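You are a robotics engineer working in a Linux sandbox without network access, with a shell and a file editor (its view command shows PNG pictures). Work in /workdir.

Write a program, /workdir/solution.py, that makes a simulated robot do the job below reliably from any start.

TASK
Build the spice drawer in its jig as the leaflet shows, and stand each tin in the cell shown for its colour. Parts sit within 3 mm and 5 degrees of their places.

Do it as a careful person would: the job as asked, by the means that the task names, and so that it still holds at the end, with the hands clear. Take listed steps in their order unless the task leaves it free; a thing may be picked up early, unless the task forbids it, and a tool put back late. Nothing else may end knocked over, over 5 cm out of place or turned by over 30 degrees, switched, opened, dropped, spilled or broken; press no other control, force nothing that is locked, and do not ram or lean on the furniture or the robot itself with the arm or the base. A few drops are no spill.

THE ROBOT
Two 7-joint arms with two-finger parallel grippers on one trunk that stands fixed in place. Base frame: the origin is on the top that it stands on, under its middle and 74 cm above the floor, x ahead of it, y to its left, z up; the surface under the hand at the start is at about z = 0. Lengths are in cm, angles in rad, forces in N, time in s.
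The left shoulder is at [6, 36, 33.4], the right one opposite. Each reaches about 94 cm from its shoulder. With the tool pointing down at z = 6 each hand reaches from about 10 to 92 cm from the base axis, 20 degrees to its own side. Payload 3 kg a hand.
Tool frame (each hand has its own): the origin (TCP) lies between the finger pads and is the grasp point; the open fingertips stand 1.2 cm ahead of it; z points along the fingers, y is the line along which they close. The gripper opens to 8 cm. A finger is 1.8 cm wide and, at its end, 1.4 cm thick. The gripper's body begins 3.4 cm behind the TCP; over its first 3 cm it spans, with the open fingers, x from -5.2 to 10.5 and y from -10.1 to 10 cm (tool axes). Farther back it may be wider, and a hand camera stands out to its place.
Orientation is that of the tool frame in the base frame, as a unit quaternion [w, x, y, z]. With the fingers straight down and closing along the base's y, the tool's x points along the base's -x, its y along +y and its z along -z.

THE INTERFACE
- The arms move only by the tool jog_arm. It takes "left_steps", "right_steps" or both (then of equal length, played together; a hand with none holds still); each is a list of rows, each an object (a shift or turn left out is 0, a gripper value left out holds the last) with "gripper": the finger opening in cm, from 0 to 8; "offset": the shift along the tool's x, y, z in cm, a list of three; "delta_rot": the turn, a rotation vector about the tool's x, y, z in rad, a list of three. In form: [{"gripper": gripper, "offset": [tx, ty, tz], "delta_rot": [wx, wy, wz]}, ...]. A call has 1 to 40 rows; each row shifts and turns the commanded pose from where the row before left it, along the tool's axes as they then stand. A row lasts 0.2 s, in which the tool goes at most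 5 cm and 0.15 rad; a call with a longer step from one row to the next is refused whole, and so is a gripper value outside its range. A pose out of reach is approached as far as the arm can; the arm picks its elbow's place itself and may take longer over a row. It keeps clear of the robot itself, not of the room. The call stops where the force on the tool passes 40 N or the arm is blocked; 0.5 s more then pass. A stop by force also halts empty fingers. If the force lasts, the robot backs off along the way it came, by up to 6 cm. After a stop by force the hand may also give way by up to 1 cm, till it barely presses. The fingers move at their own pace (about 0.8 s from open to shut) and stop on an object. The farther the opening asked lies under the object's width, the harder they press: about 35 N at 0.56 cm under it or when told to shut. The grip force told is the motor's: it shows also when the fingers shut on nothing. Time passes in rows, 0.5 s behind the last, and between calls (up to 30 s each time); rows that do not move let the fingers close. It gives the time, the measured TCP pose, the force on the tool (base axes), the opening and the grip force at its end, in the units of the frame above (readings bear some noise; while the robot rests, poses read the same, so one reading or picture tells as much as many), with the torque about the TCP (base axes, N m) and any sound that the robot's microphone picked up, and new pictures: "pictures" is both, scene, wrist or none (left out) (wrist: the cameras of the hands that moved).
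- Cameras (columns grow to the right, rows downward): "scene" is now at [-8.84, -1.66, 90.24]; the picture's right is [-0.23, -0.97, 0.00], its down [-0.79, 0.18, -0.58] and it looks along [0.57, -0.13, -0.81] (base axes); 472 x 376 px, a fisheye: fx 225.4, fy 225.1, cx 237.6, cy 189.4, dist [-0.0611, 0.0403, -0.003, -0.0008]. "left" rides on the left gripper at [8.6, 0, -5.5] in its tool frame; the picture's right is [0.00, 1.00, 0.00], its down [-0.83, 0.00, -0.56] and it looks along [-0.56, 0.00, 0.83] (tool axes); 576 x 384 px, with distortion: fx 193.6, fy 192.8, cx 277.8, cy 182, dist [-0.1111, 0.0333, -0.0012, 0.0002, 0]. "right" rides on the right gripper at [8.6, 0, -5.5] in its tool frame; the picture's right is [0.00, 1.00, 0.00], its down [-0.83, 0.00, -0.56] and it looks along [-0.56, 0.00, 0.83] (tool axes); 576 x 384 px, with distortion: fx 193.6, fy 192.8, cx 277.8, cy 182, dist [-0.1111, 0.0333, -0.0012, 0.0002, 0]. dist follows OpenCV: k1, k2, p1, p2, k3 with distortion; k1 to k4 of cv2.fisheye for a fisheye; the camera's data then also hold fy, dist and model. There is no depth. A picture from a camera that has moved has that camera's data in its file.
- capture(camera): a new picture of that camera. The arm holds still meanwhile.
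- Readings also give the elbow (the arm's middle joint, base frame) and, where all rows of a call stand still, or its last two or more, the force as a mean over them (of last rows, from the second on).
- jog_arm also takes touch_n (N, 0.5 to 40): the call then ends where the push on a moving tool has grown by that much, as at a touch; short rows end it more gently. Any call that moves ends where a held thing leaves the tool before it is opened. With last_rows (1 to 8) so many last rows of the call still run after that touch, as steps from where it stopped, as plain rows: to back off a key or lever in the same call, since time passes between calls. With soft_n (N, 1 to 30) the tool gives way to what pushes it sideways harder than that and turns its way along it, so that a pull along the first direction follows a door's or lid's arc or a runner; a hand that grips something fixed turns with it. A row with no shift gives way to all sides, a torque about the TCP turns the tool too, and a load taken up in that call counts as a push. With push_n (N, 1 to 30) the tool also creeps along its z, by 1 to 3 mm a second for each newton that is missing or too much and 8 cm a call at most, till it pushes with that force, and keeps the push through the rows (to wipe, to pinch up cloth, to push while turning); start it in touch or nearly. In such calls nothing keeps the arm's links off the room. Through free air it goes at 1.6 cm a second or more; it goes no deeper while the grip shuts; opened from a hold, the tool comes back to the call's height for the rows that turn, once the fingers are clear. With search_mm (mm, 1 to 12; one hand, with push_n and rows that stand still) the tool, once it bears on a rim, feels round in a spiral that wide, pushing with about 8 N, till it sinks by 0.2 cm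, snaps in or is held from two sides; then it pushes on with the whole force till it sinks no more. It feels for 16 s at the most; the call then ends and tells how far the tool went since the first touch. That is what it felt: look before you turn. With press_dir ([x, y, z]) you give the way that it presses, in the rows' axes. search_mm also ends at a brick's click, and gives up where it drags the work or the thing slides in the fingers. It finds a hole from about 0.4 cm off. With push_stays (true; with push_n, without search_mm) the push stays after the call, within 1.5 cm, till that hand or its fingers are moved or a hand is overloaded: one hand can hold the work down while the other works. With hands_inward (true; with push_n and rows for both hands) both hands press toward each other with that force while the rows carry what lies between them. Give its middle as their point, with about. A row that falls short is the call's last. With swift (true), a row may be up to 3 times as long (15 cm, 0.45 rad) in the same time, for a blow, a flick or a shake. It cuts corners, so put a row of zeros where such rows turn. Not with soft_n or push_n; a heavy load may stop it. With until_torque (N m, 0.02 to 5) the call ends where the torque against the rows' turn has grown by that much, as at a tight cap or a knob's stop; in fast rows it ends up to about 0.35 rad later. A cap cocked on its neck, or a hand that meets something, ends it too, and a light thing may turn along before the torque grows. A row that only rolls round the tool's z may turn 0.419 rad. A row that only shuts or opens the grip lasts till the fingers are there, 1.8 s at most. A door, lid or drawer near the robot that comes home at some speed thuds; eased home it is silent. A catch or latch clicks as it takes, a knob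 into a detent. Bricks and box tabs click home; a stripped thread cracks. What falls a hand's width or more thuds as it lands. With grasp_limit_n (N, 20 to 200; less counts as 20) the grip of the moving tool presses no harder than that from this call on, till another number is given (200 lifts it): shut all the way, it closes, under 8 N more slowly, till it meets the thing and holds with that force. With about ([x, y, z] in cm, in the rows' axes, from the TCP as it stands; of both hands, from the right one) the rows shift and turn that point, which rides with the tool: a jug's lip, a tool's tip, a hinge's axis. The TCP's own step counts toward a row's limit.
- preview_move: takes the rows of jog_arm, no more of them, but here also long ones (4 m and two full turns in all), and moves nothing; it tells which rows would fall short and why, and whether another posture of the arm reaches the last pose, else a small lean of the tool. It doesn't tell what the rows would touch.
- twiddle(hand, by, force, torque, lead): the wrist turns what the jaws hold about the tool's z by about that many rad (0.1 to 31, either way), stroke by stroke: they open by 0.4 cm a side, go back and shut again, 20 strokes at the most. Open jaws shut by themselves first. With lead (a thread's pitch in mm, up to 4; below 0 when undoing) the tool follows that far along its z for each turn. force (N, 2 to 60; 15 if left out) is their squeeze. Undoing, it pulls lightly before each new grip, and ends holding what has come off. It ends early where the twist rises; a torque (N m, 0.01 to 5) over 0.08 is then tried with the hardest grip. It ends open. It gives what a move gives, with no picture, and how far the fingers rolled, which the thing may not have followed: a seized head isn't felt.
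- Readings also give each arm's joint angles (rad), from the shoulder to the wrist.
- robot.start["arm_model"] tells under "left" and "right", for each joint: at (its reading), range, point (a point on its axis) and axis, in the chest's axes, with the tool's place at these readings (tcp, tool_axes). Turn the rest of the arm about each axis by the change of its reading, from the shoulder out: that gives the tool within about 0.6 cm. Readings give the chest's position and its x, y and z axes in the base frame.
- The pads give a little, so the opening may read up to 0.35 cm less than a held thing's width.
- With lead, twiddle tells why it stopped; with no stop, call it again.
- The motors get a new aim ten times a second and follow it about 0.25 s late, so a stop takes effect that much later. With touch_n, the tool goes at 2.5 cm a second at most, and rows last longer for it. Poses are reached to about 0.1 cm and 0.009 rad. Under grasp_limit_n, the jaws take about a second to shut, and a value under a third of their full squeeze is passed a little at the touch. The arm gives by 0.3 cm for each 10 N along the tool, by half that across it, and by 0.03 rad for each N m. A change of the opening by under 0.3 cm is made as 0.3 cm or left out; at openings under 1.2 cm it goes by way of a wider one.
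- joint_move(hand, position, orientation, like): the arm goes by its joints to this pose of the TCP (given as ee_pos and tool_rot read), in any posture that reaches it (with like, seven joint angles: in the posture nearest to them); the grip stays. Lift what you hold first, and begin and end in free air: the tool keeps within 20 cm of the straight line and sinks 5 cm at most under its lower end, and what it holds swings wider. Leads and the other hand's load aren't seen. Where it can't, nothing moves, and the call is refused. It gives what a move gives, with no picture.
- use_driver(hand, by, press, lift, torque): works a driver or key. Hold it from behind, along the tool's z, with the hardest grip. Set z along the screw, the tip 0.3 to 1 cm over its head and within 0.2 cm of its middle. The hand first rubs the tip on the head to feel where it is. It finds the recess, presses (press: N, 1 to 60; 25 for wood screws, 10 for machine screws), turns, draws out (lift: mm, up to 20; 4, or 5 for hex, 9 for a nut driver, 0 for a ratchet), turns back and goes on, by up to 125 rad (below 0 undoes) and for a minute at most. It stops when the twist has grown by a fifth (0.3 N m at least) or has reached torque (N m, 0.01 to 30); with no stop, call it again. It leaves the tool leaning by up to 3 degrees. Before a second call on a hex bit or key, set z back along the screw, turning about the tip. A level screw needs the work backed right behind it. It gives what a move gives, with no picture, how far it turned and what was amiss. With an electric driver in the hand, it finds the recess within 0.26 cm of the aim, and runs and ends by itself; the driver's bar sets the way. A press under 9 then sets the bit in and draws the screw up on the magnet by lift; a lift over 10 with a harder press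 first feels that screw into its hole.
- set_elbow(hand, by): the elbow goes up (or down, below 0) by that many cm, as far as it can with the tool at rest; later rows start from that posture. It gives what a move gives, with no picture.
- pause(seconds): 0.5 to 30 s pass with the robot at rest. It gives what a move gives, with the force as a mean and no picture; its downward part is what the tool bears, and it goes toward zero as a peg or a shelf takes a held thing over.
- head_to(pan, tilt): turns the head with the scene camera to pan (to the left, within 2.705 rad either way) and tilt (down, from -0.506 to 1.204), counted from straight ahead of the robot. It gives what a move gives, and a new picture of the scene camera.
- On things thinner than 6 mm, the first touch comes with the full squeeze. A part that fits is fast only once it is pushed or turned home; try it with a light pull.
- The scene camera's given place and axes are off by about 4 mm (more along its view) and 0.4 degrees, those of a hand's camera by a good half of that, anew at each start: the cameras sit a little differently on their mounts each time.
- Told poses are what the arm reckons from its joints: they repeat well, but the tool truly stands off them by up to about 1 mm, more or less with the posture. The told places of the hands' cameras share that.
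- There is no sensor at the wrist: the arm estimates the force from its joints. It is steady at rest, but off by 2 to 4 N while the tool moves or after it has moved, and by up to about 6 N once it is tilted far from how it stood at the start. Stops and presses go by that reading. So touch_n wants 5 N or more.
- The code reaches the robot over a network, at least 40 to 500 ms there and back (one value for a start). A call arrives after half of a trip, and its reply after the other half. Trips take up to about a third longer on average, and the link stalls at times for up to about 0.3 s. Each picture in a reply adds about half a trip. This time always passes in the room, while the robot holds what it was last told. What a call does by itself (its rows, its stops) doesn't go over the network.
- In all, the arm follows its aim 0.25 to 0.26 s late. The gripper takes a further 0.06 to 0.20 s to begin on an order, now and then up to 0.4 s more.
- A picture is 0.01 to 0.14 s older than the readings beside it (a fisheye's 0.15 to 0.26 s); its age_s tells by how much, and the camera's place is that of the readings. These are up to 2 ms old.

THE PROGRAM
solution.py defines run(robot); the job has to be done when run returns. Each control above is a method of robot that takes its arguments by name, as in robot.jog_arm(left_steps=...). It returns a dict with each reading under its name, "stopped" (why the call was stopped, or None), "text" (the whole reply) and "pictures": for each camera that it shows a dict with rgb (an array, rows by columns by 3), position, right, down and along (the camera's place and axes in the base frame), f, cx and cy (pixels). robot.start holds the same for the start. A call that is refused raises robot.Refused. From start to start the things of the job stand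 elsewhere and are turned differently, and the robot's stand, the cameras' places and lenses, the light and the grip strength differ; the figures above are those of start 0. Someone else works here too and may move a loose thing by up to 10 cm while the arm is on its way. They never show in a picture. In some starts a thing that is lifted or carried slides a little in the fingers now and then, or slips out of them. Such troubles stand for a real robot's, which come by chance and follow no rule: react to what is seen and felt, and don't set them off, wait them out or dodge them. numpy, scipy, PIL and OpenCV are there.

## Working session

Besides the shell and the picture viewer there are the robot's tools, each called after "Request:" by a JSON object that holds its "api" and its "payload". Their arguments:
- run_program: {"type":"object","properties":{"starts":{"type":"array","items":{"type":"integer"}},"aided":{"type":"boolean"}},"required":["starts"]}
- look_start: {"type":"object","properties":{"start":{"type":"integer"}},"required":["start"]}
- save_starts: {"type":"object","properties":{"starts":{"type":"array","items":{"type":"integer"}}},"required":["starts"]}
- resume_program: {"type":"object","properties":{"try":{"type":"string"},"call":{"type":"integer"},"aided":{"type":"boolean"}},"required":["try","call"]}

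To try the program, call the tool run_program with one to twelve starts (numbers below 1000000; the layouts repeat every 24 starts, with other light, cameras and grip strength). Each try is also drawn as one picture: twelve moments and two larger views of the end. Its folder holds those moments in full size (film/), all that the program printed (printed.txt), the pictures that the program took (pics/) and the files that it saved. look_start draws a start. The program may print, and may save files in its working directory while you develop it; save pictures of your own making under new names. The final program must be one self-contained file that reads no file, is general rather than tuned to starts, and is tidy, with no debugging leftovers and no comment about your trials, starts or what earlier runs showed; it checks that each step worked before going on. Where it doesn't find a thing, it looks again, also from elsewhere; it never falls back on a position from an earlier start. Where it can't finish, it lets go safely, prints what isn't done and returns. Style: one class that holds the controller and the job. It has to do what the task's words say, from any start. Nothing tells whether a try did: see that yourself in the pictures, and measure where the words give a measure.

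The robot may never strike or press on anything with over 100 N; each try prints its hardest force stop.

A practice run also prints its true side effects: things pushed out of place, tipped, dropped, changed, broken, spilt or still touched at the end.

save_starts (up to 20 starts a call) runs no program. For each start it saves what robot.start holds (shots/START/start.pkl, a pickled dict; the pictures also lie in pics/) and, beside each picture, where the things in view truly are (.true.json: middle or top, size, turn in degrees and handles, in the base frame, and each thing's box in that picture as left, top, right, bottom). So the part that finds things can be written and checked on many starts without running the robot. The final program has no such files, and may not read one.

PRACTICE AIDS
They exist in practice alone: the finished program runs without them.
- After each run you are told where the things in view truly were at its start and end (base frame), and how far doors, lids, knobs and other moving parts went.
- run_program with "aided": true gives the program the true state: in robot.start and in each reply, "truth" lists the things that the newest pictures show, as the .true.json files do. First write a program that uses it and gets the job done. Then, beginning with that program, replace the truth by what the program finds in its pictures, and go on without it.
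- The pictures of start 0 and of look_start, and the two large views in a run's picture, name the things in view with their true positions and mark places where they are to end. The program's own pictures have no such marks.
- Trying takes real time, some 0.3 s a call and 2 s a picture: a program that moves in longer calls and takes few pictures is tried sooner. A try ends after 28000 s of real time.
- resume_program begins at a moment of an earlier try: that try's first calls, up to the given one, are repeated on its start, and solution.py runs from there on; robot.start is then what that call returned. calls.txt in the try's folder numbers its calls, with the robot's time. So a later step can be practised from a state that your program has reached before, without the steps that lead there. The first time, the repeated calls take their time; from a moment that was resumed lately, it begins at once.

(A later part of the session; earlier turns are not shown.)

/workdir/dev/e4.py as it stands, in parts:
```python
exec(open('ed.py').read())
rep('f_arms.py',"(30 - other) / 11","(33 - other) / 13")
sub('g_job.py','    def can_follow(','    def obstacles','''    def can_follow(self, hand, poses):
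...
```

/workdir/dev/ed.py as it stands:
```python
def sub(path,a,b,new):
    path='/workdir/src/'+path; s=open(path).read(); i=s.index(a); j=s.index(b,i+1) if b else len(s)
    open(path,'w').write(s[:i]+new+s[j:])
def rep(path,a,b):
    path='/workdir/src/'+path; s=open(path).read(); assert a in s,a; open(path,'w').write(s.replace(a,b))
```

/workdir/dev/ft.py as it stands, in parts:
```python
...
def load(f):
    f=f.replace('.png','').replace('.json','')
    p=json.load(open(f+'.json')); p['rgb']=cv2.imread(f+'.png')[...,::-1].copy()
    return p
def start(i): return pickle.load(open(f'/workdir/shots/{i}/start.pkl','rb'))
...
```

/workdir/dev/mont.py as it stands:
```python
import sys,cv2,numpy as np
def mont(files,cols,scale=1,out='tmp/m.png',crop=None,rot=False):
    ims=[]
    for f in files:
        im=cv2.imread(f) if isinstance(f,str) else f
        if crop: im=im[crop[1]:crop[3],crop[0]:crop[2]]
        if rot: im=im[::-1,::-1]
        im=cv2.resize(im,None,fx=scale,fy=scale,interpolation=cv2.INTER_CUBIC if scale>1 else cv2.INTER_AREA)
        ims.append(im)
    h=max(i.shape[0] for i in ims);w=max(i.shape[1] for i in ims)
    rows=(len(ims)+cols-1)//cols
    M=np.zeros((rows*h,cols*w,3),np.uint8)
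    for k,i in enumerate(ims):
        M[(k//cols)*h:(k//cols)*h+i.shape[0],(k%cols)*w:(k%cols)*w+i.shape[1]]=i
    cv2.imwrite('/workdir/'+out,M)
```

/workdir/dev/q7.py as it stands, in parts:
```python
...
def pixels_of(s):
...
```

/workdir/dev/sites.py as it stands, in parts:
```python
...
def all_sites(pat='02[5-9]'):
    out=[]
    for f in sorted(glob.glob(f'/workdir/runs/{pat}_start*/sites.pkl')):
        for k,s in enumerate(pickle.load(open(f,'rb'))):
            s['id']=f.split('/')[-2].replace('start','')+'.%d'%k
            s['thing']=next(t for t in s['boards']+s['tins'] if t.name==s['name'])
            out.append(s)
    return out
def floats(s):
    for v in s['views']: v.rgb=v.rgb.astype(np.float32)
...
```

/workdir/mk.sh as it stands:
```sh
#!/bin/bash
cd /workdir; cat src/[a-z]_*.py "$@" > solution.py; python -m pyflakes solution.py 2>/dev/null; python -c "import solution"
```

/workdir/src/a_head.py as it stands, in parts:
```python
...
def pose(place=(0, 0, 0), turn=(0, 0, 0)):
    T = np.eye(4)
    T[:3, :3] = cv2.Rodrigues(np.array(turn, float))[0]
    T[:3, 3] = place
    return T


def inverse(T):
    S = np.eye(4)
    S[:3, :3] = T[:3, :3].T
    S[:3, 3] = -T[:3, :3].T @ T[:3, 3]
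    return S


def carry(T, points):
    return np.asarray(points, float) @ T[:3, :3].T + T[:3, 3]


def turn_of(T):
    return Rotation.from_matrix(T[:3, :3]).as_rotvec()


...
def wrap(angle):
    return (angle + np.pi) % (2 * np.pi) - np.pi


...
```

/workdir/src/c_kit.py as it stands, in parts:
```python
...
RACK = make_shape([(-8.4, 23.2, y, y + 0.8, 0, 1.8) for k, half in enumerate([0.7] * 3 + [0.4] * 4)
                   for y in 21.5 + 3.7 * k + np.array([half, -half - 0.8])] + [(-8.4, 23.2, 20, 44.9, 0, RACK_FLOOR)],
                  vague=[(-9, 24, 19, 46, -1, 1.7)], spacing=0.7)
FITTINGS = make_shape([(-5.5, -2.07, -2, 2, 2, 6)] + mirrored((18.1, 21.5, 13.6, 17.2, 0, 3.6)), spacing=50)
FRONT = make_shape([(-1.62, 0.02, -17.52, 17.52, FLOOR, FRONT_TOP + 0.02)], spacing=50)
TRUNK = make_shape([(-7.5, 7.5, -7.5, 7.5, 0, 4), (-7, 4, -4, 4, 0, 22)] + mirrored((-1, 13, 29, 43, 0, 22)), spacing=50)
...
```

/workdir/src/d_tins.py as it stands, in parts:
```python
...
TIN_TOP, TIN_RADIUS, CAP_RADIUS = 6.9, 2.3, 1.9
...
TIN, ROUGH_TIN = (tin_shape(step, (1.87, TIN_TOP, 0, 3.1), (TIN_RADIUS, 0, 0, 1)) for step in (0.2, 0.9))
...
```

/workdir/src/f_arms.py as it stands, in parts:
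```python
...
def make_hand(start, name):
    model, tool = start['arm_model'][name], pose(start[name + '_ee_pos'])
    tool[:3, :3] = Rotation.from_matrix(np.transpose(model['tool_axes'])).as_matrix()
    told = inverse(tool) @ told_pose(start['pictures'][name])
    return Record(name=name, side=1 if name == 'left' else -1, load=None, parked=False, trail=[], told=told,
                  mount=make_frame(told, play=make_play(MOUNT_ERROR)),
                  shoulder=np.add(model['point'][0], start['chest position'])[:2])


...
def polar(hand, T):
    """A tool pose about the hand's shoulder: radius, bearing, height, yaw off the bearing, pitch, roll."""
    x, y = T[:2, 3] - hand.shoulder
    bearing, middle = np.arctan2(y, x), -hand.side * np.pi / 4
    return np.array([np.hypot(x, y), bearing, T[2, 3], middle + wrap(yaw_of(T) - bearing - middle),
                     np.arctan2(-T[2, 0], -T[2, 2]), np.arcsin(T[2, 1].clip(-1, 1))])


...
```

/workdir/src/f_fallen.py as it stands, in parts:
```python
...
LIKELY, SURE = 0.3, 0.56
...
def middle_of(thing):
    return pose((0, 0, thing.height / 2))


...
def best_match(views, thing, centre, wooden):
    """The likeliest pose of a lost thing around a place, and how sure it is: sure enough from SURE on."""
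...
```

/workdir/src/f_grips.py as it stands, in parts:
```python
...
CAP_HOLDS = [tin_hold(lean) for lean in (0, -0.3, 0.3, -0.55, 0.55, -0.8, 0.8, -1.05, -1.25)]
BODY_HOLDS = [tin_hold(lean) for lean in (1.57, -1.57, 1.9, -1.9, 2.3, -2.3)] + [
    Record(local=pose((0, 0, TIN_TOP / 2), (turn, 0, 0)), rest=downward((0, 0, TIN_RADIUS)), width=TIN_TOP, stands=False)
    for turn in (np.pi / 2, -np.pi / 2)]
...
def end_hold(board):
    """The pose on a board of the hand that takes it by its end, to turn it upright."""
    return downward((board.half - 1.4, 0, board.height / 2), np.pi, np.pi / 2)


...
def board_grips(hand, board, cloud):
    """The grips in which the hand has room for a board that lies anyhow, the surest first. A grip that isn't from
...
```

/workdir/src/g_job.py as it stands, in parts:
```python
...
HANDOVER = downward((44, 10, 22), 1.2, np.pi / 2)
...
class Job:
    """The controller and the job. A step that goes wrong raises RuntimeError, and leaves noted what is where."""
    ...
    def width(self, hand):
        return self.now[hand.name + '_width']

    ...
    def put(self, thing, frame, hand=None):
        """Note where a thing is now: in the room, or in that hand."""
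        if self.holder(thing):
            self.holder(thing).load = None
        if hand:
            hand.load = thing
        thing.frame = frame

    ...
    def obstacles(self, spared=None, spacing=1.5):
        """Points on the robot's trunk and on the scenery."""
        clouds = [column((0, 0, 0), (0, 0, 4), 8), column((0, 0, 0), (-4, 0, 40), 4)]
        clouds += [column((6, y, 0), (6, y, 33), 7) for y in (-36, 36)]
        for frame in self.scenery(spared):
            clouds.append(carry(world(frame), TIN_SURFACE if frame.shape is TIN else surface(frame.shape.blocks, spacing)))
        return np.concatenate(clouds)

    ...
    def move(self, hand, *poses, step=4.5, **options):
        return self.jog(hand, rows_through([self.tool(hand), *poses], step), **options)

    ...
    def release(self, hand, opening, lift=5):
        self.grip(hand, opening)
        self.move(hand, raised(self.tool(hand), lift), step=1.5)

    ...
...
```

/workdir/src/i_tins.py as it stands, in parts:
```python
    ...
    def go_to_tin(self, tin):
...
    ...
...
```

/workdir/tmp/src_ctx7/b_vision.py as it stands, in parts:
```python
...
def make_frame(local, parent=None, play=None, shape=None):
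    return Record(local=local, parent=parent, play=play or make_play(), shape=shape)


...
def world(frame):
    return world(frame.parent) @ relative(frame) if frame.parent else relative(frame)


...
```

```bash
        return 'fall short' not in text

    def other(self, hand):
        return self.right if hand is self.left else self.left

    def way_to(self, hand, goal, height=CRUISE, tries=12, then=()):
        """A clear way to the goal that the arm can follow, and from which it can go on to more poses. Or None.

        From an awkward pose it may begin by going back the way that the hand came."""
        room, cloud, other, leads = self.room(hand), self.obstacles(), self.other(hand), [[]]
        if other.load:
            cloud = np.r_[cloud, carry(self.tool(other), surface(self.room(other)))]
        if strain(hand, self.tool(hand)) > 0.4:
            back = list(takewhile(lambda T: clearance(cloud, room, T) > 0.1, hand.trail[::-1]))
            leads += [back[:len(back) * k // 3] for k in (1, 2) if len(back) > 5]
        for lead in leads:
            for way in islice(ways(hand, lead[-1] if lead else self.tool(hand), goal, room, cloud, height), tries):
                if self.can_follow(hand, [*lead, *way, *then]):
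                    return lead + way
        return None

    def make_room_for(self, hand):
        other = self.other(hand)
        if self.jig and not other.parked and not other.load:
            self.park(other)

    def follow(self, hand, way):
        if not way:
            raise RuntimeError(f'the {hand.name} hand finds no way')
        hand.trail = []
        if not self.move(hand, *way):
            raise RuntimeError(f'the {hand.name} arm was stopped on its way')
        hand.trail = way
        if np.any(np.greater(apart(self.tool(hand), way[-1]), (0.3, 0.02))):
            self.move(hand, way[-1])
        if np.any(np.greater(apart(self.tool(hand), way[-1]), (0.5, 0.04))):
            raise RuntimeError(f'the {hand.name} hand does not get to its goal')

    def travel(self, hand, goal, height=CRUISE):
        self.make_room_for(hand)
        self.follow(hand, self.way_to(hand, goal, height))

    def park(self, hand):
        if not hand.parked:
            self.follow(hand, self.way_to(hand, downward((30, 62 * hand.side, 35), 0.5 * hand.side), 33))
            hand.parked = True

    def approach(self, hand, thing, grip, opening):
        """Bring the open hand over a grip that wasn't tried on the thing yet. Tells whether it got there."""
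        if any(each is hand and np.all(np.less(apart(grip, T), (0.5, 0.1))) for each, T in thing.tried):
            return False
        thing.tried.append((hand, grip))
        self.make_room_for(hand)
        way = self.way_to(hand, raised(grip, 5), tries=2, then=[grip])
        if way:
            self.grip(hand, opening)
            self.follow(hand, way)
        return bool(way)

    def clasp(self, hand, thing, grip, width, before=None):
        """Feel down into a grip and shut the fingers. If they don't find the thing there, back off; it is lost."""
        opening, before = self.width(hand), raised(grip, 2.3) if before is None else before
        self.move(hand, before)
        self.move(hand, grip, step=0.5, touch_n=10)
        if apart(self.tool(hand), grip)[0] < 0.4 and abs(self.grip(hand, 0) - width) < 0.35:
            return
        self.grip(hand, opening)
        self.move(hand, before, step=1)
        if self.holder(thing):
            raise RuntimeError(f'the {hand.name} hand does not get hold of the {thing.name}')
        self.lose(thing, 'is not between the fingers')

    def take(self, hand, thing, grip, width, held):
        """Clasp a thing that is to sit in the hand like that, and note how it does."""
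        self.clasp(hand, thing, grip, width)
        short = (inverse(self.tool(hand)) @ grip)[:3, 3] * (1, 0, 1)
        self.put(thing, make_frame(shifted(held, short), shape=thing.shape), hand)

    # ------------------------------------------------------------ looking

    def look(self, hand, error=ARM_JITTER):
        picture = self.robot.capture(camera=hand.name)['pictures'][hand.name]
        tool = make_frame(told_pose(picture) @ inverse(hand.told), play=make_play(error),
                          shape=gripper_shape(max(self.width(hand), 0.1)))
        return make_view(picture, make_frame(hand.mount.local, tool, hand.mount.play), tool)

    def look_from(self, hand, goal, height=CRUISE):
        self.travel(hand, goal, height)
        return self.look(hand, ARM_ERROR)

    def look_around(self, point):
        """Views down on a place from four sides, by the hand that gets there more easily."""
        def goals(hand):
            radius, bearing = polar(hand, pose(point))[:2]
            radius = radius.clip(29, 62)
            return [from_polar(hand, radius + out, bearing + across / radius, 21, -across / 40, pitch)
                    for out, across, pitch in ((1.8, -11, -0.1), (1.8, 4, -0.1), (11, 11, -0.6), (11, -4, -0.6))]

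        hand = min(self.hands, key=lambda h: sum(strain(h, T) for T in goals(h)) + 0.3 * h.parked
                   + abs(polar(h, pose(point))[0] - 45) / 20)
        self.make_room_for(hand)
        self.grip(hand, 0)
        views = []
        for goal in goals(hand):
            way = self.way_to(hand, goal, 21, 3) or self.way_to(hand, shifted(goal, (-3, 0, 7)), 28, 3)
            if way:
                self.follow(hand, way)
                views.append(self.look(hand, ARM_ERROR))
        return views

    def stage(self, views, bodies, tin_shape=TIN):
        """Have the views match these bodies; the rest of the scenery only hides them."""
        screens = [frame for frame in self.scenery() if not any(frame is body for body in bodies)]
        for view in views:
            view.bodies = [facing(view, body, tin_shape) if body.shape is TIN else body for body in bodies]
            view.screens = screens + ([view.tool] if view.tool else [])

    def at_jig(self, x, y, z, yaw=0.0, pitch=0.0):
        return downward((*carry(world(self.jig), (x, y, 0))[:2], z), yaw_of(world(self.jig)) + yaw, pitch)

    def match_around(self, thing, point):
        """The likeliest pose of a lost thing around a point on the table, and how sure it is."""
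        views, front = self.look_around((*point, 0)), make_frame(pose(), self.jig, shape=FRONT)
        if len(views) < 2:
            return thing.lost, 0.0
        self.stage(views, [])
        for view in views:
            view.screens = [front, make_frame(pose(), shape=TRUNK)] + view.screens
        return best_match(views, thing, np.r_[point, 3], [front] + [board.frame for board in self.boards if board.frame])

    def locate(self, thing):
        """Look for a lost thing where it was lost, and then farther off."""
        for offset in LOOKOUTS:
            point = thing.lost[:2, 3] + offset
            T, merit = self.match_around(thing, point)
            middle = (T @ middle_of(thing))[:2, 3]
            if merit > LIKELY and np.linalg.norm(middle - point) > (9 if merit > SURE else 3):
                T, merit = self.match_around(thing, middle)
            if merit > SURE:
                return self.put(thing, make_frame(tidied(T) if thing.shape is TIN else T, shape=thing.shape))
        thing.steps += MOST_STEPS // 2
        raise RuntimeError(f'the {thing.name} is not found')

    # ------------------------------------------------------------ the survey

    def overview(self, aside):
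        """Views of the whole table: by the head, with both arms out of its way, and by the hands from high up."""
        self.park(self.right)
        self.park(self.left)
        picture = self.robot.capture(camera='scene')['pictures']['scene']
        views = [make_view(picture, make_frame(told_pose(picture), play=make_play((0.4, 0.4, 0.5, 0.005, 0.005, 0.005))))]
        for hand, places in ((self.right, [(38, -48), (56, -42), (54, -12), (33, -15)]), (self.left, [(33, 10)])):
            self.park(self.other(hand))
            self.grip(hand, 0)
            views += [self.look_from(hand, downward((x - abs(aside) / 3, y + aside, 33), 0, -0.44), 33) for x, y in places]
        return views

    def find_jig(self, views):
        jig = make_frame(pose((30, 5, 0)), play=make_play((1, 1, 0, 0, 0, 0.05)), shape=DRAWER)
        views = [views[0], *views[-2:]]
        self.jig, self.page, self.fixtures = None, None, []
        for board in self.boards:
            board.frame = None
        self.stage(views, [jig])
        search(views, jig, grid(span(14, 0.6), span(35, 0.6), [0], [0], [0], span(0.18, 0.06)), 1.6)
        search(views[1:], jig, grid(span(2, 0.25), span(2, 0.25), [0], [0], [0], span(0.06, 0.02)))
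        fit(views[1:], [jig.play])
        if found_share(jig) < 0.45:
            raise RuntimeError('the jig is not found')
        rebase(jig)
        self.jig, self.fixtures = jig, [make_frame(pose(), jig, shape=shape) for shape in (RACK, FITTINGS)]
        for board in self.boards:
            self.rack(board, board.racked[0, 3])

    def find_leaflet(self, views):
        foot = make_frame(world(self.jig) @ pose((25, 0, 0)), play=make_play((1, 1, 0, 0, 0, 0.05)))
        self.page = make_frame(pose(turn=(0, PAGE_LEAN, 0)), foot, make_play((0, 0, 0.3, 0, 0.02, 0)), PAGE)
        self.stage(views, [self.page])
        search(views, self.page, grid(span(6, 0.5), span(6, 0.5), [0], [0], [0], span(0.15, 0.025)), 2, foot)
        fit(views, [foot.play, self.page.play], (8, 6, 4, 3, 2))
        if found_share(self.page) < 0.4:
            raise RuntimeError('the leaflet is not found')

    def read_leaflet(self, views):
        foot = self.page.parent
        close = self.look_from(self.left, downward(carry(world(foot), (-6, -11, 15)), yaw_of(world(foot)), 0.26))
        self.stage(views + [close], [self.page])
        fit(views + [close], [foot.play, self.page.play])
        self.discs = disc_colours(close, self.page)

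    def calibrate(self, views):
        """Find how the cameras sit on their mounts from how the drawer looks from several sides."""
        close = []
        for hand, places in ((self.right, [(10, -14, 14, 0.3), (9, -6, 14, 1.57), (12, -8, 20, 0.9, -0.17)]),
                             (self.left, [(10, -14, 14), (9, -2, 14, 0.87), (14, 0, 22, 0, -0.17), (9, 6, 14, -1.57)])):
            self.grip(hand, 8)
            goals = [self.at_jig(*place) for place in places]
            close += [self.look_from(hand, goal) for goal in goals if strain(hand, goal) < 0.9]
        wrists = views[1:] + close
        self.stage(views + close, [self.jig])
        for view in close:
            rebase(self.jig)
            supposed = self.jig.local
            search([view], self.jig, grid(span(0.7, 0.1), span(0.7, 0.1), span(0.4, 0.1), [0], [0], [0]), 1.0)
            view.tool.play.off[:3] = (supposed - self.jig.local)[:3, 3] @ view.tool.local[:3, :3]
            self.jig.local = supposed
        mounts = [self.left.mount, self.right.mount]
        fit(wrists, [frame.play for frame in [self.jig] + mounts + [view.tool for view in wrists]], (4, 3, 3, 2))
        if found_share(self.jig) < 0.5:
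            raise RuntimeError('the drawer does not look as it should')
        fit(views[:1], [views[0].camera.play])
        rebase(self.jig, (0.15, 0.15, 0.07, 0.002, 0.002, 0.004))
        for hand in self.hands:
            hand.mount = make_frame(relative(hand.mount), play=make_play((0.08, 0.04, 0.04, 0.0015, 0.0015, 0.0015)))

    def find_tins(self, views):
        """Find the tins, and tell by their colours which is which."""
        self.stage(views, [])
        feet, scores = tin_map(views, np.arange(-6, 76, 0.4), np.arange(-68, 40, 0.4))
        for frame, taken in ((self.jig, [(-4, 22, -19, 19, -1, 1), (-8, 23, 19, 46, -1, 1)]),
                             (self.page.parent, [(-1, 18, -22, 22, -1, 1)]),
                             (make_frame(pose()), [(-9, 8, -7, 7, -1, 1)] + mirrored((-9, 13, 27, 45, -1, 1)))):
            scores[within(carry(inverse(world(frame)), feet), np.reshape(taken, (-1, 3, 2)))] = 0
        guesses = peaks(feet, scores, len(self.tins) + 2)
        frames = [make_frame(pose(foot), play=make_play((0.5, 0.5, 0, 0, 0, 0)), shape=TIN) for foot, _ in guesses]
        self.stage(views[1:], frames)
        fit(views[1:], [frame.play for frame in frames])
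        merits = [score + found_share(*[v.bodies[k] for v in views[1:]]) / 2 for k, (_, score) in enumerate(guesses)]
        frames = [frames[k] for k in np.argsort(merits)[::-1][:len(self.tins)] if merits[k] > 0.55]
        if len(frames) < len(self.tins):
            raise RuntimeError('not all tins are found')
        self.stage(views, frames)
        seen, shown = tints([[tin_colour(view, frame) for frame in frames] for view in views]), tints([self.discs])
        if np.isnan(seen).any():
            raise RuntimeError('not all tins show their colour')
        for tin, choice in zip(self.tins, linear_sum_assignment(((shown[:, None] - seen) ** 2).sum(-1))[1]):
            tin.frame = frames[choice]
            for view in views[1:]:
                note_colours(view, tin)

    def survey(self, aside):
        views = self.overview(aside)
        self.find_jig(views)
        self.find_leaflet(views)
        self.calibrate(views)
        self.read_leaflet(views)
        self.find_tins(views)

E
cat > ../src/h_boards.py <<'E'
    # ------------------------------------------------------------ boards: from the rack into the drawer

    def rack(self, board, x):
        """Suppose the board to stand upright in its lane, that far along."""
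        self.put(board, make_frame(pose((x, *board.racked[1:3, 3])), self.jig, make_play(RACKED), board.shape))
        board.astray = False

    def grip_pose(self, board, along, pitch=0.0):
        T = self.pose_of(board)
        return downward(carry(T, (along, 0, board.height - 0.6)), yaw_of(T), pitch)

    def sight_racked(self, board, along, pitch=0.0):
        """Hover over a board in the rack and see where it stands. Gives the pose to grip it in."""
        hand = self.left
        self.grip(hand, board.thick + 1.4)
        self.travel(hand, shifted(self.grip_pose(board, along, pitch), (0, 0, 4.5)), 14)
        view, x = self.look(hand), relative(board.frame)[0, 3]
        for reach in (1.5, 10):
            self.rack(board, x)
            self.stage([view], [board.frame])
            search([view], board.frame, grid([0], span(0.25, 0.05), [0], [0], [0], [0]), 1.0)
            view.bodies = [make_frame(pose(), board.frame, shape=crosswise(board.shape))]
            search([view], view.bodies[0], grid(span(reach, 0.05), [0], [0], [0], [0], [0]), 1.0, board.frame, reach / 3)
            view.bodies = [board.frame]
            fit([view], [board.frame.play])
            if found_share(board.frame) > 0.45:
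                return self.grip_pose(board, along, pitch)
        self.rack(board, x)
        return self.lose(board, 'is not in its lane')

    def draw_out(self, board):
        """Slide a board that stands too near the shoulder along its lane till the upright hand reaches it."""
        hand, along = self.left, min(board.half - 1.4, 6.5)
        lane = world(board.frame)[:3, 0]
        start = carry(world(board.frame), (board.grip, 0, 0))
        by = next(d for d in np.arange(0, 60, 0.5) if np.linalg.norm((start + d * lane)[:2] - hand.shoulder) > 31)
        if by < 0.6:
            return
        radius = polar(hand, self.grip_pose(board, along))[0]
        self.clasp(hand, board, self.sight_racked(board, along, -0.05 * max(32 - radius, 0)), board.thick)
        before = self.tool(hand)[:3, 3]
        self.slide(hand, by * lane + (0, 0, 0.1), 0.5, touch_n=15)
        board.frame.local = board.frame.local @ pose(((self.tool(hand)[:3, 3] - before) @ lane, 0, 0))
        self.release(hand, board.thick + 1.4, 4)

    def take_board(self, board):
        hand = self.left
        self.draw_out(board)
        self.clasp(hand, board, self.sight_racked(board, board.grip), board.thick)
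        x, _, z = carry(inverse(self.tool(hand)), world(board.frame)[:3, 3])
        self.put(board, make_frame(pose((x, 0, z), (0, np.pi, 0)), play=make_play(HELD), shape=board.shape), hand)
        board.lane, board.astray = self.pose_of(board), True
        view = self.look(hand)
        self.sight_held(hand, [view], [])
        board.marks = top_marks(board, view)
        self.to_height(hand, 12, 1.5)

    def sight_held(self, hand, views, built):
        """Measure the thing in the hand and what is built in the same pictures."""
        held = hand.load.frame
        self.stage(views, built)
        for view in views:
            view.bodies.append(make_frame(held.local, view.tool, held.play, held.shape))
        fit(views, [frame.play for frame in [held, hand.mount] + built + [view.tool for view in views]], (5, 4, 3, 2))

    def sits_level(self, board, view):
        """Whether the board is still level in the fingers. Notes how far it has slid down in them."""
        along, down, tilt = slip_of(board.marks, view)
        if abs(down - board.marks.slid) > 0.15:
            board.frame.local = shifted(board.frame.local, (0, 0, down - board.marks.slid))
            board.marks.slid = down
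        return abs(along) < 0.22 and -0.25 < down < 0.65 and abs(tilt) < (0.035 if board.half > 10 else 0.135)

    def hosts(self, board):
        """The boards in the drawer that this one crosses."""
        return [host for host in self.boards if host.done and abs(host.seated[:3, 0] @ board.seated[:3, 0]) < 0.5]

    def slot_pose(self, board):
        """Where a board has to stand to meet the slots of those that it crosses."""
        nominal, crossings = world(self.jig) @ board.seated, []
        for host in self.hosts(board):
            point = np.array([carry(inverse(board.seated), host.seated[:3, 3])[0], 0, 3])
            moved = inverse(nominal) @ world(host.frame) @ inverse(host.seated) @ board.seated
            crossings.append((point[0], *(carry(moved, point) - point)[:2]))
        if len(crossings) < 2:
            return nominal
        along, dx, dy = np.transpose(crossings)
        yaw, y = np.polyfit(along, dy, 1)
        return nominal @ pose((dx.mean(), y, 0), (0, 0, yaw))

    def over_slot(self, board, foot, nudge=(0, 0)):
        """The tool pose that holds the board's foot at that height, in line with its slots."""
        return self.slot_pose(board) @ pose((*nudge, foot - FLOOR)) @ inverse(relative(board.frame))

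    def line_up(self, board, foot, nudge, views):
        """Bring the board's foot to that height, in line with its slots. Gives the shift that is still missing, or
        None where the board has moved in the fingers."""
        hand, ends = self.left, grid((-board.half, board.half), [0], [0])
        for tries in range(4):
            views = views + [self.look(hand)]
            if not self.sits_level(board, views[-1]):
                return None
            self.sight_held(hand, views, self.built())
            tool, goal = world(views[-1].tool), self.over_slot(board, foot, nudge)
            miss = carry(goal @ relative(board.frame), ends) - carry(tool @ relative(board.frame), ends)
            if tries == 3 or np.all(np.abs(miss) < (0.08, 0.08, 0.25)):
                return miss.mean(0)
            above = shifted(goal, (0, 0, 0.7))
            self.jog(hand, rows_through([tool, above], 0.7) + rows_through([above, goal], 0.18))

    def enter(self, board, entry, nudge, views):
        """Line the board up over its slots and start it in them. Tells whether it went in level."""
        hand, miss = self.left, self.line_up(board, entry + 0.35, nudge, views)
        if miss is None:
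            return False
        held = relative(board.frame)
        hover = shifted(self.tool(hand), miss * (0.6, 0.6, 1)) @ held
        way = [hover @ pose((x, 0, z), (0, pitch, 0)) @ inverse(held) for x, z, pitch in board.way_in]
        return self.move(hand, *way, step=0.13, touch_n=15) and self.sits_level(board, self.look(hand))

    def insert(self, board, nudge):
        """Lower the board through its slots as far as it goes freely. Tells whether it has entered them all."""
        hand, views = self.left, []
        hover = self.over_slot(board, board.entries[0][0] + 1.2, (board.entries[0][1], 0))
        if board.half > 12:
            self.travel(hand, hover @ pose((7, 0, 0)), 15)
            views = [self.look(hand)]
            self.move(hand, hover)
        else:
            self.travel(hand, hover, 15)
        for k, (entry, shift) in enumerate(board.entries):
            if k and not self.to_height(hand, self.over_slot(board, entry + 0.35)[2, 3], 0.2, touch_n=12):
                return False
            if not self.enter(board, entry, np.add(nudge, (shift, 0)), views):
                return False
        end = self.over_slot(board, FLOOR + board.drop)[2, 3]
        self.to_height(hand, end, 0.2, touch_n=12)
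        return self.tool(hand)[2, 3] < end + 0.6 or self.sits_level(board, self.look(hand))

    def press_home(self, board):
        """Press on a board with shut fingers, and feel whether its top is down where it belongs."""
        hand = self.left
        top = self.grip_pose(board, board.grip) @ pose((0, 0, -1.8))
        self.grip(hand, 0)
        if apart(self.tool(hand), top)[0] > 6 or apart(self.tool(hand), top)[1] > 0.1:
            self.travel(hand, shifted(top, (0, 0, 5)), 12)
        self.move(hand, shifted(top, (0, 0, 3)), shifted(top, (0, 0, 0.5)), step=0.4, touch_n=12)
        for force in (12, 28):
            touched = not self.to_height(hand, top[2, 3] - 0.3 - force / 20, 0.12, touch_n=force)
            seated = touched and -0.6 < self.tool(hand)[2, 3] - top[2, 3] < 0.25
            if seated or not touched:
                break
        self.to_height(hand, 11)
        if not seated:
            self.lose(board, 'does not sit in its place')

    def seat(self, board):
        """Let go of a board that stands in its slots, and press it home."""
        held = self.holder(board)
        self.put(board, make_frame(board.seated, self.jig, make_play(SEATED), board.shape))
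        if held:
            self.release(held, board.thick + 1.2, 11 - self.tool(held)[2, 3])
        self.press_home(board)
        board.done = True

    def mount_board(self, board):
        """Bring a board one step on: into its slots or, if it has gone astray, back to its lane."""
        if board.astray:
            return self.fetch_back(board)
        self.take_board(board)
        board.tries += 1
        if not self.insert(board, NUDGES[(board.tries - 1) % len(NUDGES)]):
            raise RuntimeError(f'the {board.name} does not go into its slots')
        return self.seat(board)

    # ------------------------------------------------------------ boards: back to the rack

    def pick_up(self, board):
        hand = self.left
        for grip in islice(board_grips(hand, board, self.obstacles(board, 0.7)), 40):
            if self.approach(hand, board, grip.pose, grip.opening):
                self.take(hand, board, grip.pose, grip.width, grip.held)
                self.move(hand, raised(self.tool(hand), 4), step=0.4)
                return board.tried.clear()
        board.tried.clear()
        return self.lose(board, 'lies where no hand can take it')

    def pass_right(self, board):
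        """Give the board's end to the right hand, which turns it upright."""
        left, right, held = self.left, self.right, relative(board.frame)
        roll = min((np.pi / 2, -np.pi / 2, -np.pi), key=lambda roll: (
            HANDOVER @ pose(turn=(0, 0, roll)) @ inverse(held @ end_hold(board)))[2, 2])
        grip = HANDOVER @ pose(turn=(0, 0, roll))
        self.travel(left, grip @ inverse(held @ end_hold(board)), 22)
        self.grip(right, 6)
        self.travel(right, HANDOVER @ pose((0, 0, -7)), 22)
        self.move(right, self.tool(right) @ pose(turn=(0, 0, roll / 2)), grip @ pose((0, 0, -7)))
        try:
            self.clasp(right, board, grip, board.thick, grip @ pose((0, 0, -4)))
            opening = self.width(left) + 2
            self.put(board, make_frame(inverse(end_hold(board)), shape=board.shape), right)
            self.release(left, opening, 7)
        finally:
            tool = self.tool(right)
            back = pose(turn=(0, 0, -turn_of(inverse(HANDOVER @ pose(turn=(0, 0, roll / 2))) @ tool)[2] / 2 - roll / 4))
            self.move(right, tool @ back, tool @ back @ back)

    def pass_left(self, board):
        """See how the right hand holds the board, and take it over by its top."""
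        left, right = self.left, self.right
        self.grip(left, board.thick + 3)
        hover = shifted(self.grip_pose(board, min(board.grip, 0)), (0, 0, 5))
        views = [self.look_from(left, hover @ pose((0, y, z)), 24) for y, z in ((9, -2), (0, 0))]
        end = make_frame(self.pose_of(board) @ pose(end_hold(board)[:3, 3]), play=make_play((0.3, 0.2, 0.3, 0.02, 0.03, 0.01)))
        body = make_frame(pose(-end_hold(board)[:3, 3]), end, shape=board.shape)
        self.stage(views, [body])
        search(views, body, grid(span(0.6, 0.2), span(0.3, 0.15), span(0.9, 0.15), [0], span(0.2, 0.01) - 0.1, [0]), 1.3, end)
        fit(views, [end.play])
        board.frame.local = inverse(self.tool(right)) @ world(body)
        local = downward((min(board.grip, 0), 0, board.height - 0.6))
        self.take(left, board, world(body) @ local, board.thick, inverse(local))
        self.grip(right, 6)
        self.move(right, self.tool(right) @ pose((0, 0, -7)), step=2)

    def put_back(self, board):
        """Stand the held board in its lane again, which levels it."""
        hand, lane = self.left, world(self.jig) @ board.racked if board.lane is None else board.lane
        self.make_room_for(hand)
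        if self.tool(hand)[2, 3] < 14:
            self.to_height(hand, 14, 0.4)
        for along in (0, 3, 6):
            goal = lane @ pose((along, 0, 0)) @ inverse(relative(board.frame))
            if way := self.way_to(hand, shifted(goal, (0, 0, 6.5)), then=[goal]):
                break
        self.follow(hand, way)

        def lower(aside):
            over = shifted(goal, aside * lane[:3, 1])
            self.move(hand, shifted(over, (0, 0, self.tool(hand)[2, 3] - over[2, 3] + 0.6)), step=0.3)
            self.move(hand, shifted(over, (0, 0, -1)), step=0.2, touch_n=10)
            return self.tool(hand)[2, 3] - over[2, 3]

        heights = {}
        for aside in (0, 0.15, -0.15, 0.3, -0.3):
            heights[aside] = lower(aside)
            if heights[aside] < max(0.5, max(heights.values()) - 0.8):
                break
            self.to_height(hand, goal[2, 3] + heights[aside] + 1.2, 0.4)
        else:
            if lower(min(heights, key=heights.get)) > max(heights.values()) - 0.8:
                raise RuntimeError(f'the {board.name} does not go into its lane')
        self.rack(board, (inverse(world(self.jig)) @ self.pose_of(board))[0, 3])
        self.release(hand, board.thick + 1.2)

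    def fetch_back(self, board):
        """Bring a board back to its lane, unless it has fallen right into its slots."""
        if not self.holder(board):
            off = inverse(world(self.jig) @ board.seated) @ world(board.frame)
            if np.abs(off[:3, 3]).max() < 0.6 and np.linalg.norm(turn_of(off)) < 0.2:
                return self.seat(board)
            self.pick_up(board)
        if self.left.load and relative(board.frame)[2, 2] > -0.75:
            self.pass_right(board)
        if self.right.load:
            self.pass_left(board)
        self.put_back(board)
        for host in self.hosts(board):
            self.press_home(host)

E
cat > ../src/i_tins.py <<'E'
    # ------------------------------------------------------------ tins

    def cell_of(self, tin):
        return carry(world(self.jig), (*tin.cell, FLOOR))

    def rests(self, hand, hold, spot, cloud, most):
        """The poses in which the hand has room to set a tin down on that spot."""
        room = TIGHT if spot[2] > FLOOR / 2 else ROOMY
        return grips_about(hand, pose(spot), hold.rest, cloud, hold.width + room.slack, room.gap, most)

    def go_to_tin(self, tin):
        """Bring a hand over the tin, if possible so that the same hold will do in the cell. Gives hand and grip."""
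        T, cloud = world(tin.frame), self.obstacles(tin, 0.7)
        plans = [(CAP_HOLDS, room, most, True) for room, most in ((ROOMY, 0.35), (ROOMY, 0.6)) if stands(T)]
        plans += [(CAP_HOLDS, TIGHT, 0.6, True)] * (stands(T) and T[2, 3] > FLOOR / 2)
        plans += [(holds, room, most, False) for most, room, holds in product((0.6, 1.15), (ROOMY, TIGHT), (CAP_HOLDS, BODY_HOLDS))]
        for holds, room, most, direct in plans:
            for tin.hold, hand in product(holds, sorted(self.hands[::-1], key=lambda h: h.parked)):
                if direct and next(self.rests(hand, tin.hold, self.cell_of(tin), cloud, most), None) is None:
                    continue
                opening = min(tin.hold.width + room.slack, 8)
                for grip in islice(grips_about(hand, T, tin.hold.local, cloud, opening, room.gap, most), 6):
                    if self.approach(hand, tin, grip, opening):
                        return hand, grip
        tin.tried.clear()
        return None

    def free_spots(self, tin):
        """Places on the table beside the jig from which an upright hand can take the tin on to its cell."""
        spots = carry(world(self.jig), grid(np.arange(-6, 22, 2), np.arange(-50, -24, 2), [0]))
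        gaps = cKDTree(self.obstacles()[:, :2]).query(spots[:, :2])[0]
        cell = pose(self.cell_of(tin))
        hands = [hand for hand in self.hands if strain(hand, from_polar(hand, *polar(hand, cell)[:2], 7)) < 0.7]
        return [spots[k] for k in np.argsort(-gaps) if gaps[k] > 4.5
                and any(35 < np.linalg.norm(spots[k, :2] - hand.shoulder) < 72 for hand in hands)]

    def sight_tin(self, hand, tin, reach, built=()):
        """See exactly where a tin stands that is thought to be under the hand."""
        view, foot = self.look(hand), world(tin.frame)[:3, 3]
        tin.frame = make_frame(pose(foot), play=make_play((0.3, 0.3, 0.05, 0, 0, 0)), shape=TIN)
        self.stage([view], [tin.frame], NEAR_TIN)
        search([view], view.bodies[0], grid(span(reach, 0.1), span(reach, 0.1), [0], [0], [0], [0]), 1.0, tin.frame)
        self.stage([view], [tin.frame, *built], NEAR_TIN)
        fit([view], [frame.play for frame in (tin.frame, *built)], (3, 2))
        self.stage([view], [tin.frame], NEAR_TIN)
        tin.merit = edge_merit([view])
        if tin.merit < 0.3:
            tin.frame = make_frame(pose(foot), shape=TIN)
            self.lose(tin, 'is not where it stood')
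        note_colours(view, tin)
        return (world(tin.frame)[:3, 3] - foot) * (1, 1, 0)

    def carry_tin(self, hand, tin, spots):
        """Carry the held tin over the first of these spots at which its hold will do. Gives that spot."""
        cloud = self.obstacles(None, 0.7)
        options = ((spot, rest) for spot in spots for rest in islice(self.rests(hand, tin.hold, spot, cloud, 0.9), 3))
        for spot, rest in islice(options, 24):
            if way := self.way_to(hand, shifted(rest, (0, 0, 6.5)), 16.5, 6, [rest]):
                self.follow(hand, way)
                return spot
        raise RuntimeError(f'the {tin.name} cannot be carried anywhere')

    def set_tin(self, hand, tin, spot):
        """Set the held tin down on the spot beneath it: its cell, or one on the table."""
        level, in_cell = self.tool(hand), spot[2] > FLOOR / 2
        if in_cell:
            view = self.look(hand)
            self.stage([view], self.built())
            view.screens.append(make_frame(tin.frame.local, view.tool, shape=TIN))
            fit([view], [frame.play for frame in self.built()])
            spot = self.cell_of(tin)
        goal = shifted(level, spot - (level @ tin.frame.local @ tin.hold.local @ inverse(tin.hold.rest))[:3, 3])
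        self.move(hand, shifted(goal, (0, 0, 6)), step=0.25)
        if self.move(hand, shifted(goal, (0, 0, 1.2)), step=0.5, touch_n=10):
            self.move(hand, shifted(goal, (0, 0, -0.9)), step=0.2, touch_n=7)
        if self.tool(hand)[2, 3] > goal[2, 3] + 1.5:
            self.move(hand, level, step=1)
            raise RuntimeError(f'the {tin.name} does not come down on its place')
        self.put(tin, make_frame(pose(spot) if tin.hold.stands else self.pose_of(tin), shape=TIN))
        tin.tried.clear()
        self.release(hand, tin.hold.width + (TIGHT if in_cell else ROOMY).slack)
        if not tin.hold.stands:
            self.lose(tin, 'lies on the table and may have rolled')

    def centre_tin(self, hand, tin):
        """See that the tin under the hand stands in the middle of its cell, and shift it there if not."""
        for _ in range(4):
            self.sight_tin(hand, tin, 0.5, self.built())
            foot = world(tin.frame)[:3, 3]
            miss = (self.cell_of(tin) - foot) * (1, 1, 0)
            tin.done = np.linalg.norm(miss) < 0.2
            if tin.done:
                return tin.tried.clear()
            grip = pose(foot, (0, 0, yaw_of(self.tool(hand)))) @ tin.hold.local
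            self.take(hand, tin, grip, tin.hold.width, inverse(tin.hold.local))
            self.move(hand, *[shifted(self.tool(hand), miss * part + (0, 0, up)) for part, up in
                              ((0, 0.4), (1, 0.6), (1, -0.2))], step=0.15, touch_n=10)
            self.put(tin, make_frame(pose(self.cell_of(tin)), shape=TIN))
            self.release(hand, tin.hold.width + TIGHT.slack)
        raise RuntimeError(f'the {tin.name} does not stay in the middle of its cell')

    def move_tin(self, tin, aside=False):
        """Bring a tin one step on: into its cell or, if that can't be or isn't wanted yet, to a free spot."""
        hand, spots = self.holder(tin), self.free_spots(tin)
        if hand:
            spots = spots[tin.steps % 3 * 5:] or spots
        else:
            found, T = self.go_to_tin(tin), world(tin.frame)
            if not found:
                others = [t for t in self.tins if t is not tin and t.frame and not t.done]
                near = min(others, key=lambda t: apart(world(t.frame), T)[0], default=None)
                if aside or not near or apart(world(near.frame), T)[0] > 14:
                    self.lose(tin, 'is where no hand can take it')
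                return self.move_tin(near, aside=True)
            hand, grip = found
            if stands(T) and np.linalg.norm(T[:3, 3] - self.cell_of(tin)) < 0.8:
                return self.centre_tin(hand, tin)
            if stands(T):
                grip, spots = shifted(grip, self.sight_tin(hand, tin, 1.6)), [self.cell_of(tin)][aside:] + spots
            self.take(hand, tin, grip, tin.hold.width, inverse(tin.hold.local))
            if not stands(T):
                self.move(hand, raised(self.tool(hand), 5), step=0.6)
        spot = self.carry_tin(hand, tin, spots)
        self.set_tin(hand, tin, spot)
        if spot[2] > FLOOR / 2:
            self.centre_tin(hand, tin)

    def inspect(self):
        """Look over the filled drawer. A tin that doesn't show in the middle of its cell isn't done."""
        views = self.look_around(carry(world(self.jig), (11, 0, 0)))
        frames = [make_frame(pose(self.cell_of(tin)), play=make_play((0.3, 0.3, 0, 0, 0, 0)), shape=TIN) for tin in self.tins]
        for tin, frame in zip(self.tins, frames):
            self.put(tin, frame)
        self.stage(views, frames + self.built())
        fit(views, [frame.play for frame in frames + self.built() + [view.tool for view in views]], (5, 4, 3, 2))
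        for k, tin in enumerate(self.tins):
            tin.merit = found_share(*[view.bodies[k] for view in views])
            tin.done = np.linalg.norm((world(tin.frame)[:3, 3] - self.cell_of(tin))[:2]) < 0.22 and tin.merit > 0.3

    # ------------------------------------------------------------ the whole

    def attempt(self, step, *arguments):
        """Take a step. Tells whether it went well, and prints why not."""
        try:
            step(*arguments)
        except (RuntimeError, self.robot.Refused) as trouble:
            print(f'Trouble: {trouble}.')
            return False
        return True

    def work(self):
        """Work on what is in hand or lost, else on the first thing that isn't done. Tells whether all get done."""
        things = self.boards + self.tins
        while thing := next(iter([t for t in things if self.holder(t) or not t.frame] + [t for t in things if not t.done]), None):
            thing.steps += 1
            if thing.steps > MOST_STEPS:
                return False
            self.attempt(self.locate if not thing.frame else self.move_tin if thing.shape is TIN else self.mount_board, thing)
        return True

    def clear_away(self, hand):
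        """Park a hand. What it still holds is first lowered till it rests on something."""
        if hand.load:
            self.to_height(hand, 2, 0.3, touch_n=8)
            self.put(hand.load, None)
            self.release(hand, self.width(hand) + 1.5, 8)
        self.park(hand)

    def run(self):
        if any(self.attempt(self.survey, aside) for aside in (0, 5, -4)) and self.work():
            self.attempt(self.inspect)
            self.work()
        for hand in sorted(self.hands, key=lambda hand: hand.parked):
            self.attempt(self.clear_away, hand)
        missing = [thing.name for thing in self.boards + self.tins if not thing.done]
        print('Not done: ' + ', '.join(missing) + '.' if missing else 'The drawer is built and filled.')


def run(robot):
    Job(robot).run()
E
python - <<'E'
from ed import *
rep('a_head.py','import islice, product','import islice, product, takewhile')
rep('d_tins.py','def facing(','''def tidied(T):
    """A tin's measured pose with its y level, and set upright and on the table or the drawer's floor if it nearly is."""
    x, y, z = T[:3, 2]
    if stands(T):
        foot = carry(T, (0, 0, TIN_TOP / 2)) - (0, 0, TIN_TOP / 2)
        return pose((*foot[:2], next((level for level in (0, FLOOR) if abs(foot[2] - level) < 0.4), foot[2])))
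    return pose(T[:3, 3], (0, 0, np.arctan2(y, x))) @ pose(turn=(0, np.arccos(z) if z > -0.99 else np.pi, 0))


def facing(''')
E
cd ..; ./mk.sh; wc -l solution.py
```

```text
1839 solution.py
```

```bash
cd /workdir/dev; python - <<'E'
from ed import *
sub('h_boards.py','''        self.move(right, self.tool(right) @ pose(turn=(0, 0, roll / 2)), grip''','    def pass_left','''        right.rolled = True
        self.move(right, self.tool(right) @ pose(turn=(0, 0, roll / 2)), grip @ pose((0, 0, -7)))
        self.clasp(right, board, grip, board.thick, grip @ pose((0, 0, -4)))
        self.put(board, make_frame(inverse(end_hold(board)), shape=board.shape), right)
        self.release(left, self.width(left) + 2, 7)
        self.unroll(right)

    def unroll(self, hand):
        """Turn a hand back about its fingers, after it was turned to take a board's end."""
        if hand.rolled:
            tool = self.tool(hand)
            roll = wrap(turn_of(inverse(HANDOVER) @ tool)[2] + 0.8) - 0.8
            self.move(hand, *[tool @ pose(turn=(0, 0, -roll * part)) for part in (0.5, 1)])
            hand.rolled = False

''')
rep('f_arms.py','parked=False, trail=[], told=told,\n                  mount','parked=False, rolled=False, trail=[],\n                  told=told, mount')
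rep('i_tins.py','''            self.attempt(self.locate if''','''            self.attempt(self.unroll, self.right)
            self.attempt(self.locate if''')
E
cat > q10.py <<'E'
__name__='x'; import sys; a0=sys.argv[0]; sys.argv[0]='x'
exec(open('/workdir/dev/p2.py').read()); btrue=true_of
exec(open('/workdir/dev/q7.py').read()); ttrue=true_of
A=all_sites(); ids=sorted({s['id'].split('.')[0] for s in A})[int(sys.argv[1])::2]; out={}
for i in ids:
    prev={}
    for s in [s for s in A if s['id'].startswith(i+'.')]:
        floats(s); b=s['thing']; V=s['views']; tin='tin' in s['name']; t0=time.process_time()
        for t in s['boards']+s['tins']:
            if t.name in prev: t.frame=prev[t.name]
        if tin: b.shape=TIN; b.height=TIN_TOP; b.colours=pixels_of(s)
        J=s['jig']
        wood=[make_frame(pose(),J,shape=FRONT)]+[t.frame for t in s['boards'] if t.frame]
        for v in V: v.screens=[J,s['page'],make_frame(pose(),J,shape=RACK),make_frame(pose(),J,shape=FITTINGS),make_frame(pose(),shape=TRUNK)]+wood+[t.frame for t in s['tins'] if t.frame]+[v.tool]
        W,m=best_match(V,b,np.r_[b.lost[:2,3],3.],wood); prev[b.name]=make_frame(W,shape=b.shape); out[s['id']]=(W,m)
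pickle.dump(out,open(f'/workdir/tmp/found{sys.argv[1]}.pkl','wb'))
E
export OMP_NUM_THREADS=1 OPENBLAS_NUM_THREADS=1; (timeout 560 python q10.py 0 & timeout 560 python q10.py 1; wait)
cat > q11.py <<'E'
exec(open('/workdir/dev/sites.py').read())
F={**pickle.load(open('/workdir/tmp/found0.pkl','rb')),**pickle.load(open('/workdir/tmp/found1.pkl','rb'))}
st=pickle.load(open('/workdir/shots/0/start.pkl','rb'))
for s in all_sites():
    W,m=F[s['id']]
    if m<SURE: continue
    job=Job(Record(start=st)); job.jig=s['jig']; job.page=s['page']; job.fixtures=[make_frame(pose(),job.jig,shape=x) for x in (RACK,FITTINGS)]
    for a,b in zip(job.boards+job.tins,s['boards']+s['tins']):
        a.frame=b.frame and make_frame(world(b.frame),shape=a.shape)
        if b.name==s['name']: th=a; th.frame=make_frame(tidied(W) if a.shape is TIN else W,shape=a.shape); lost=b.lost
    t0=time.process_time(); mid=carry(inverse(world(job.jig))@W,(0,0,th.height/2))
    head='%s %s d%.0f J%s tilt %.0f'%(s['id'][4:],s['name'][:5],np.linalg.norm((W@middle_of(th)-lost)[:2,3]),mid.round(0),np.degrees(np.arccos(W[2,2])))
    if th.shape is TIN:
        got=[]
        job.approach=lambda h,t,g,o: got.append((h.name,o,polar(h,g)[3:].round(1))) or True
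        r=job.go_to_tin(th); print(head,r and ([k for k,h in enumerate(CAP_HOLDS+BODY_HOLDS) if h is th.hold],got[0]),'%.1fs'%(time.process_time()-t0))
    else:
        G=list(islice(board_grips(job.left,th,job.obstacles(th,.7)),5))
        print(head,len(G),G and ('w',round(G[0].width,1),'o %.1f'%G[0].opening,inverse(G[0].held)[:3,3].round(1),polar(job.left,G[0].pose)[2:].round(1)),'%.1fs'%(time.process_time()-t0))
E
python q11.py | sed 's/np.float64//g; s/array//g'
```

```text
Traceback (most recent call last):
  File "/workdir/dev/q10.py", line 2, in <module>
    exec(open('/workdir/dev/p2.py').read()); btrue=true_of
    ~~~~^^^^^^^^^^^^^^^^^^^^^^^^^^^^^^^^^^^
  File "<string>", line 1, in <module>
  File "<string>", line 1, in <module>
  File "<string>", line 2, in <module>
  File "/workdir/src/h_boards.py", line 3
    def rack(self, board, x):
IndentationError: unexpected indent
Traceback (most recent call last):
  File "/workdir/dev/q10.py", line 2, in <module>
    exec(open('/workdir/dev/p2.py').read()); btrue=true_of
    ~~~~^^^^^^^^^^^^^^^^^^^^^^^^^^^^^^^^^^^
  File "<string>", line 1, in <module>
  File "<string>", line 1, in <module>
  File "<string>", line 2, in <module>
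  File "/workdir/src/h_boards.py", line 3
    def rack(self, board, x):
IndentationError: unexpected indent
Traceback (most recent call last):
  File "/workdir/dev/q11.py", line 1, in <module>
    exec(open('/workdir/dev/sites.py').read())
    ~~~~^^^^^^^^^^^^^^^^^^^^^^^^^^^^^^^^^^^^^^
  File "<string>", line 1, in <module>
  File "<string>", line 2, in <module>
  File "/workdir/src/h_boards.py", line 3
    def rack(self, board, x):
IndentationError: unexpected indent
```

```bash
cd /workdir/dev; sed -i "2s|.*|exec(compile(''.join(open(_f).read() for _f in sorted(glob.glob('/workdir/src/[a-z]_*.py'))),'/workdir/solution.py','exec'))|" ft.py; cd ..; ./mk.sh; cd dev
export OMP_NUM_THREADS=1 OPENBLAS_NUM_THREADS=1; (timeout 500 python q10.py 0 & timeout 500 python q10.py 1; wait); python q11.py | sed 's/np.float64//g; s/array//g'
```

```text
24.0 right d4 J[14.  4.  3.] tilt 0 5 ('w', (1.2), 'o 2.6', ([-0. ,  0. ,  4.6]), ([ 5.4,  0.4, -0. ,  0. ])) 0.4s
24.1 short d4 J[ 4. 41.  2.] tilt 39 5 ('w', (0.6), 'o 3.0', ([-0. ,  0. ,  3.5]), ([ 3.7, -0.7,  0. ,  0.1])) 0.8sTraceback (most recent call last):
  File "/workdir/dev/q11.py", line 16, in <module>
    r=job.go_to_tin(th); print(head,r and ([k for k,h in enumerate(CAP_HOLDS+BODY_HOLDS) if h is th.hold],got[0]),'%.1fs'%(time.process_time()-t0))
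  File "/workdir/solution.py", line 1678, in go_to_tin
    plans += [(CAP_HOLDS, TIGHT, 0.6, True)] * (stands(T) and T[2, 3] > FLOOR / 2)
             ~~~~~~~~~~~~~~~~~~~~~~~~~~~~~~~~^~~~~~~~~~~~~~~~~~~~~~~~~~~~~~~~~~~~~
TypeError: can't multiply sequence by non-int of type 'numpy.bool'
```

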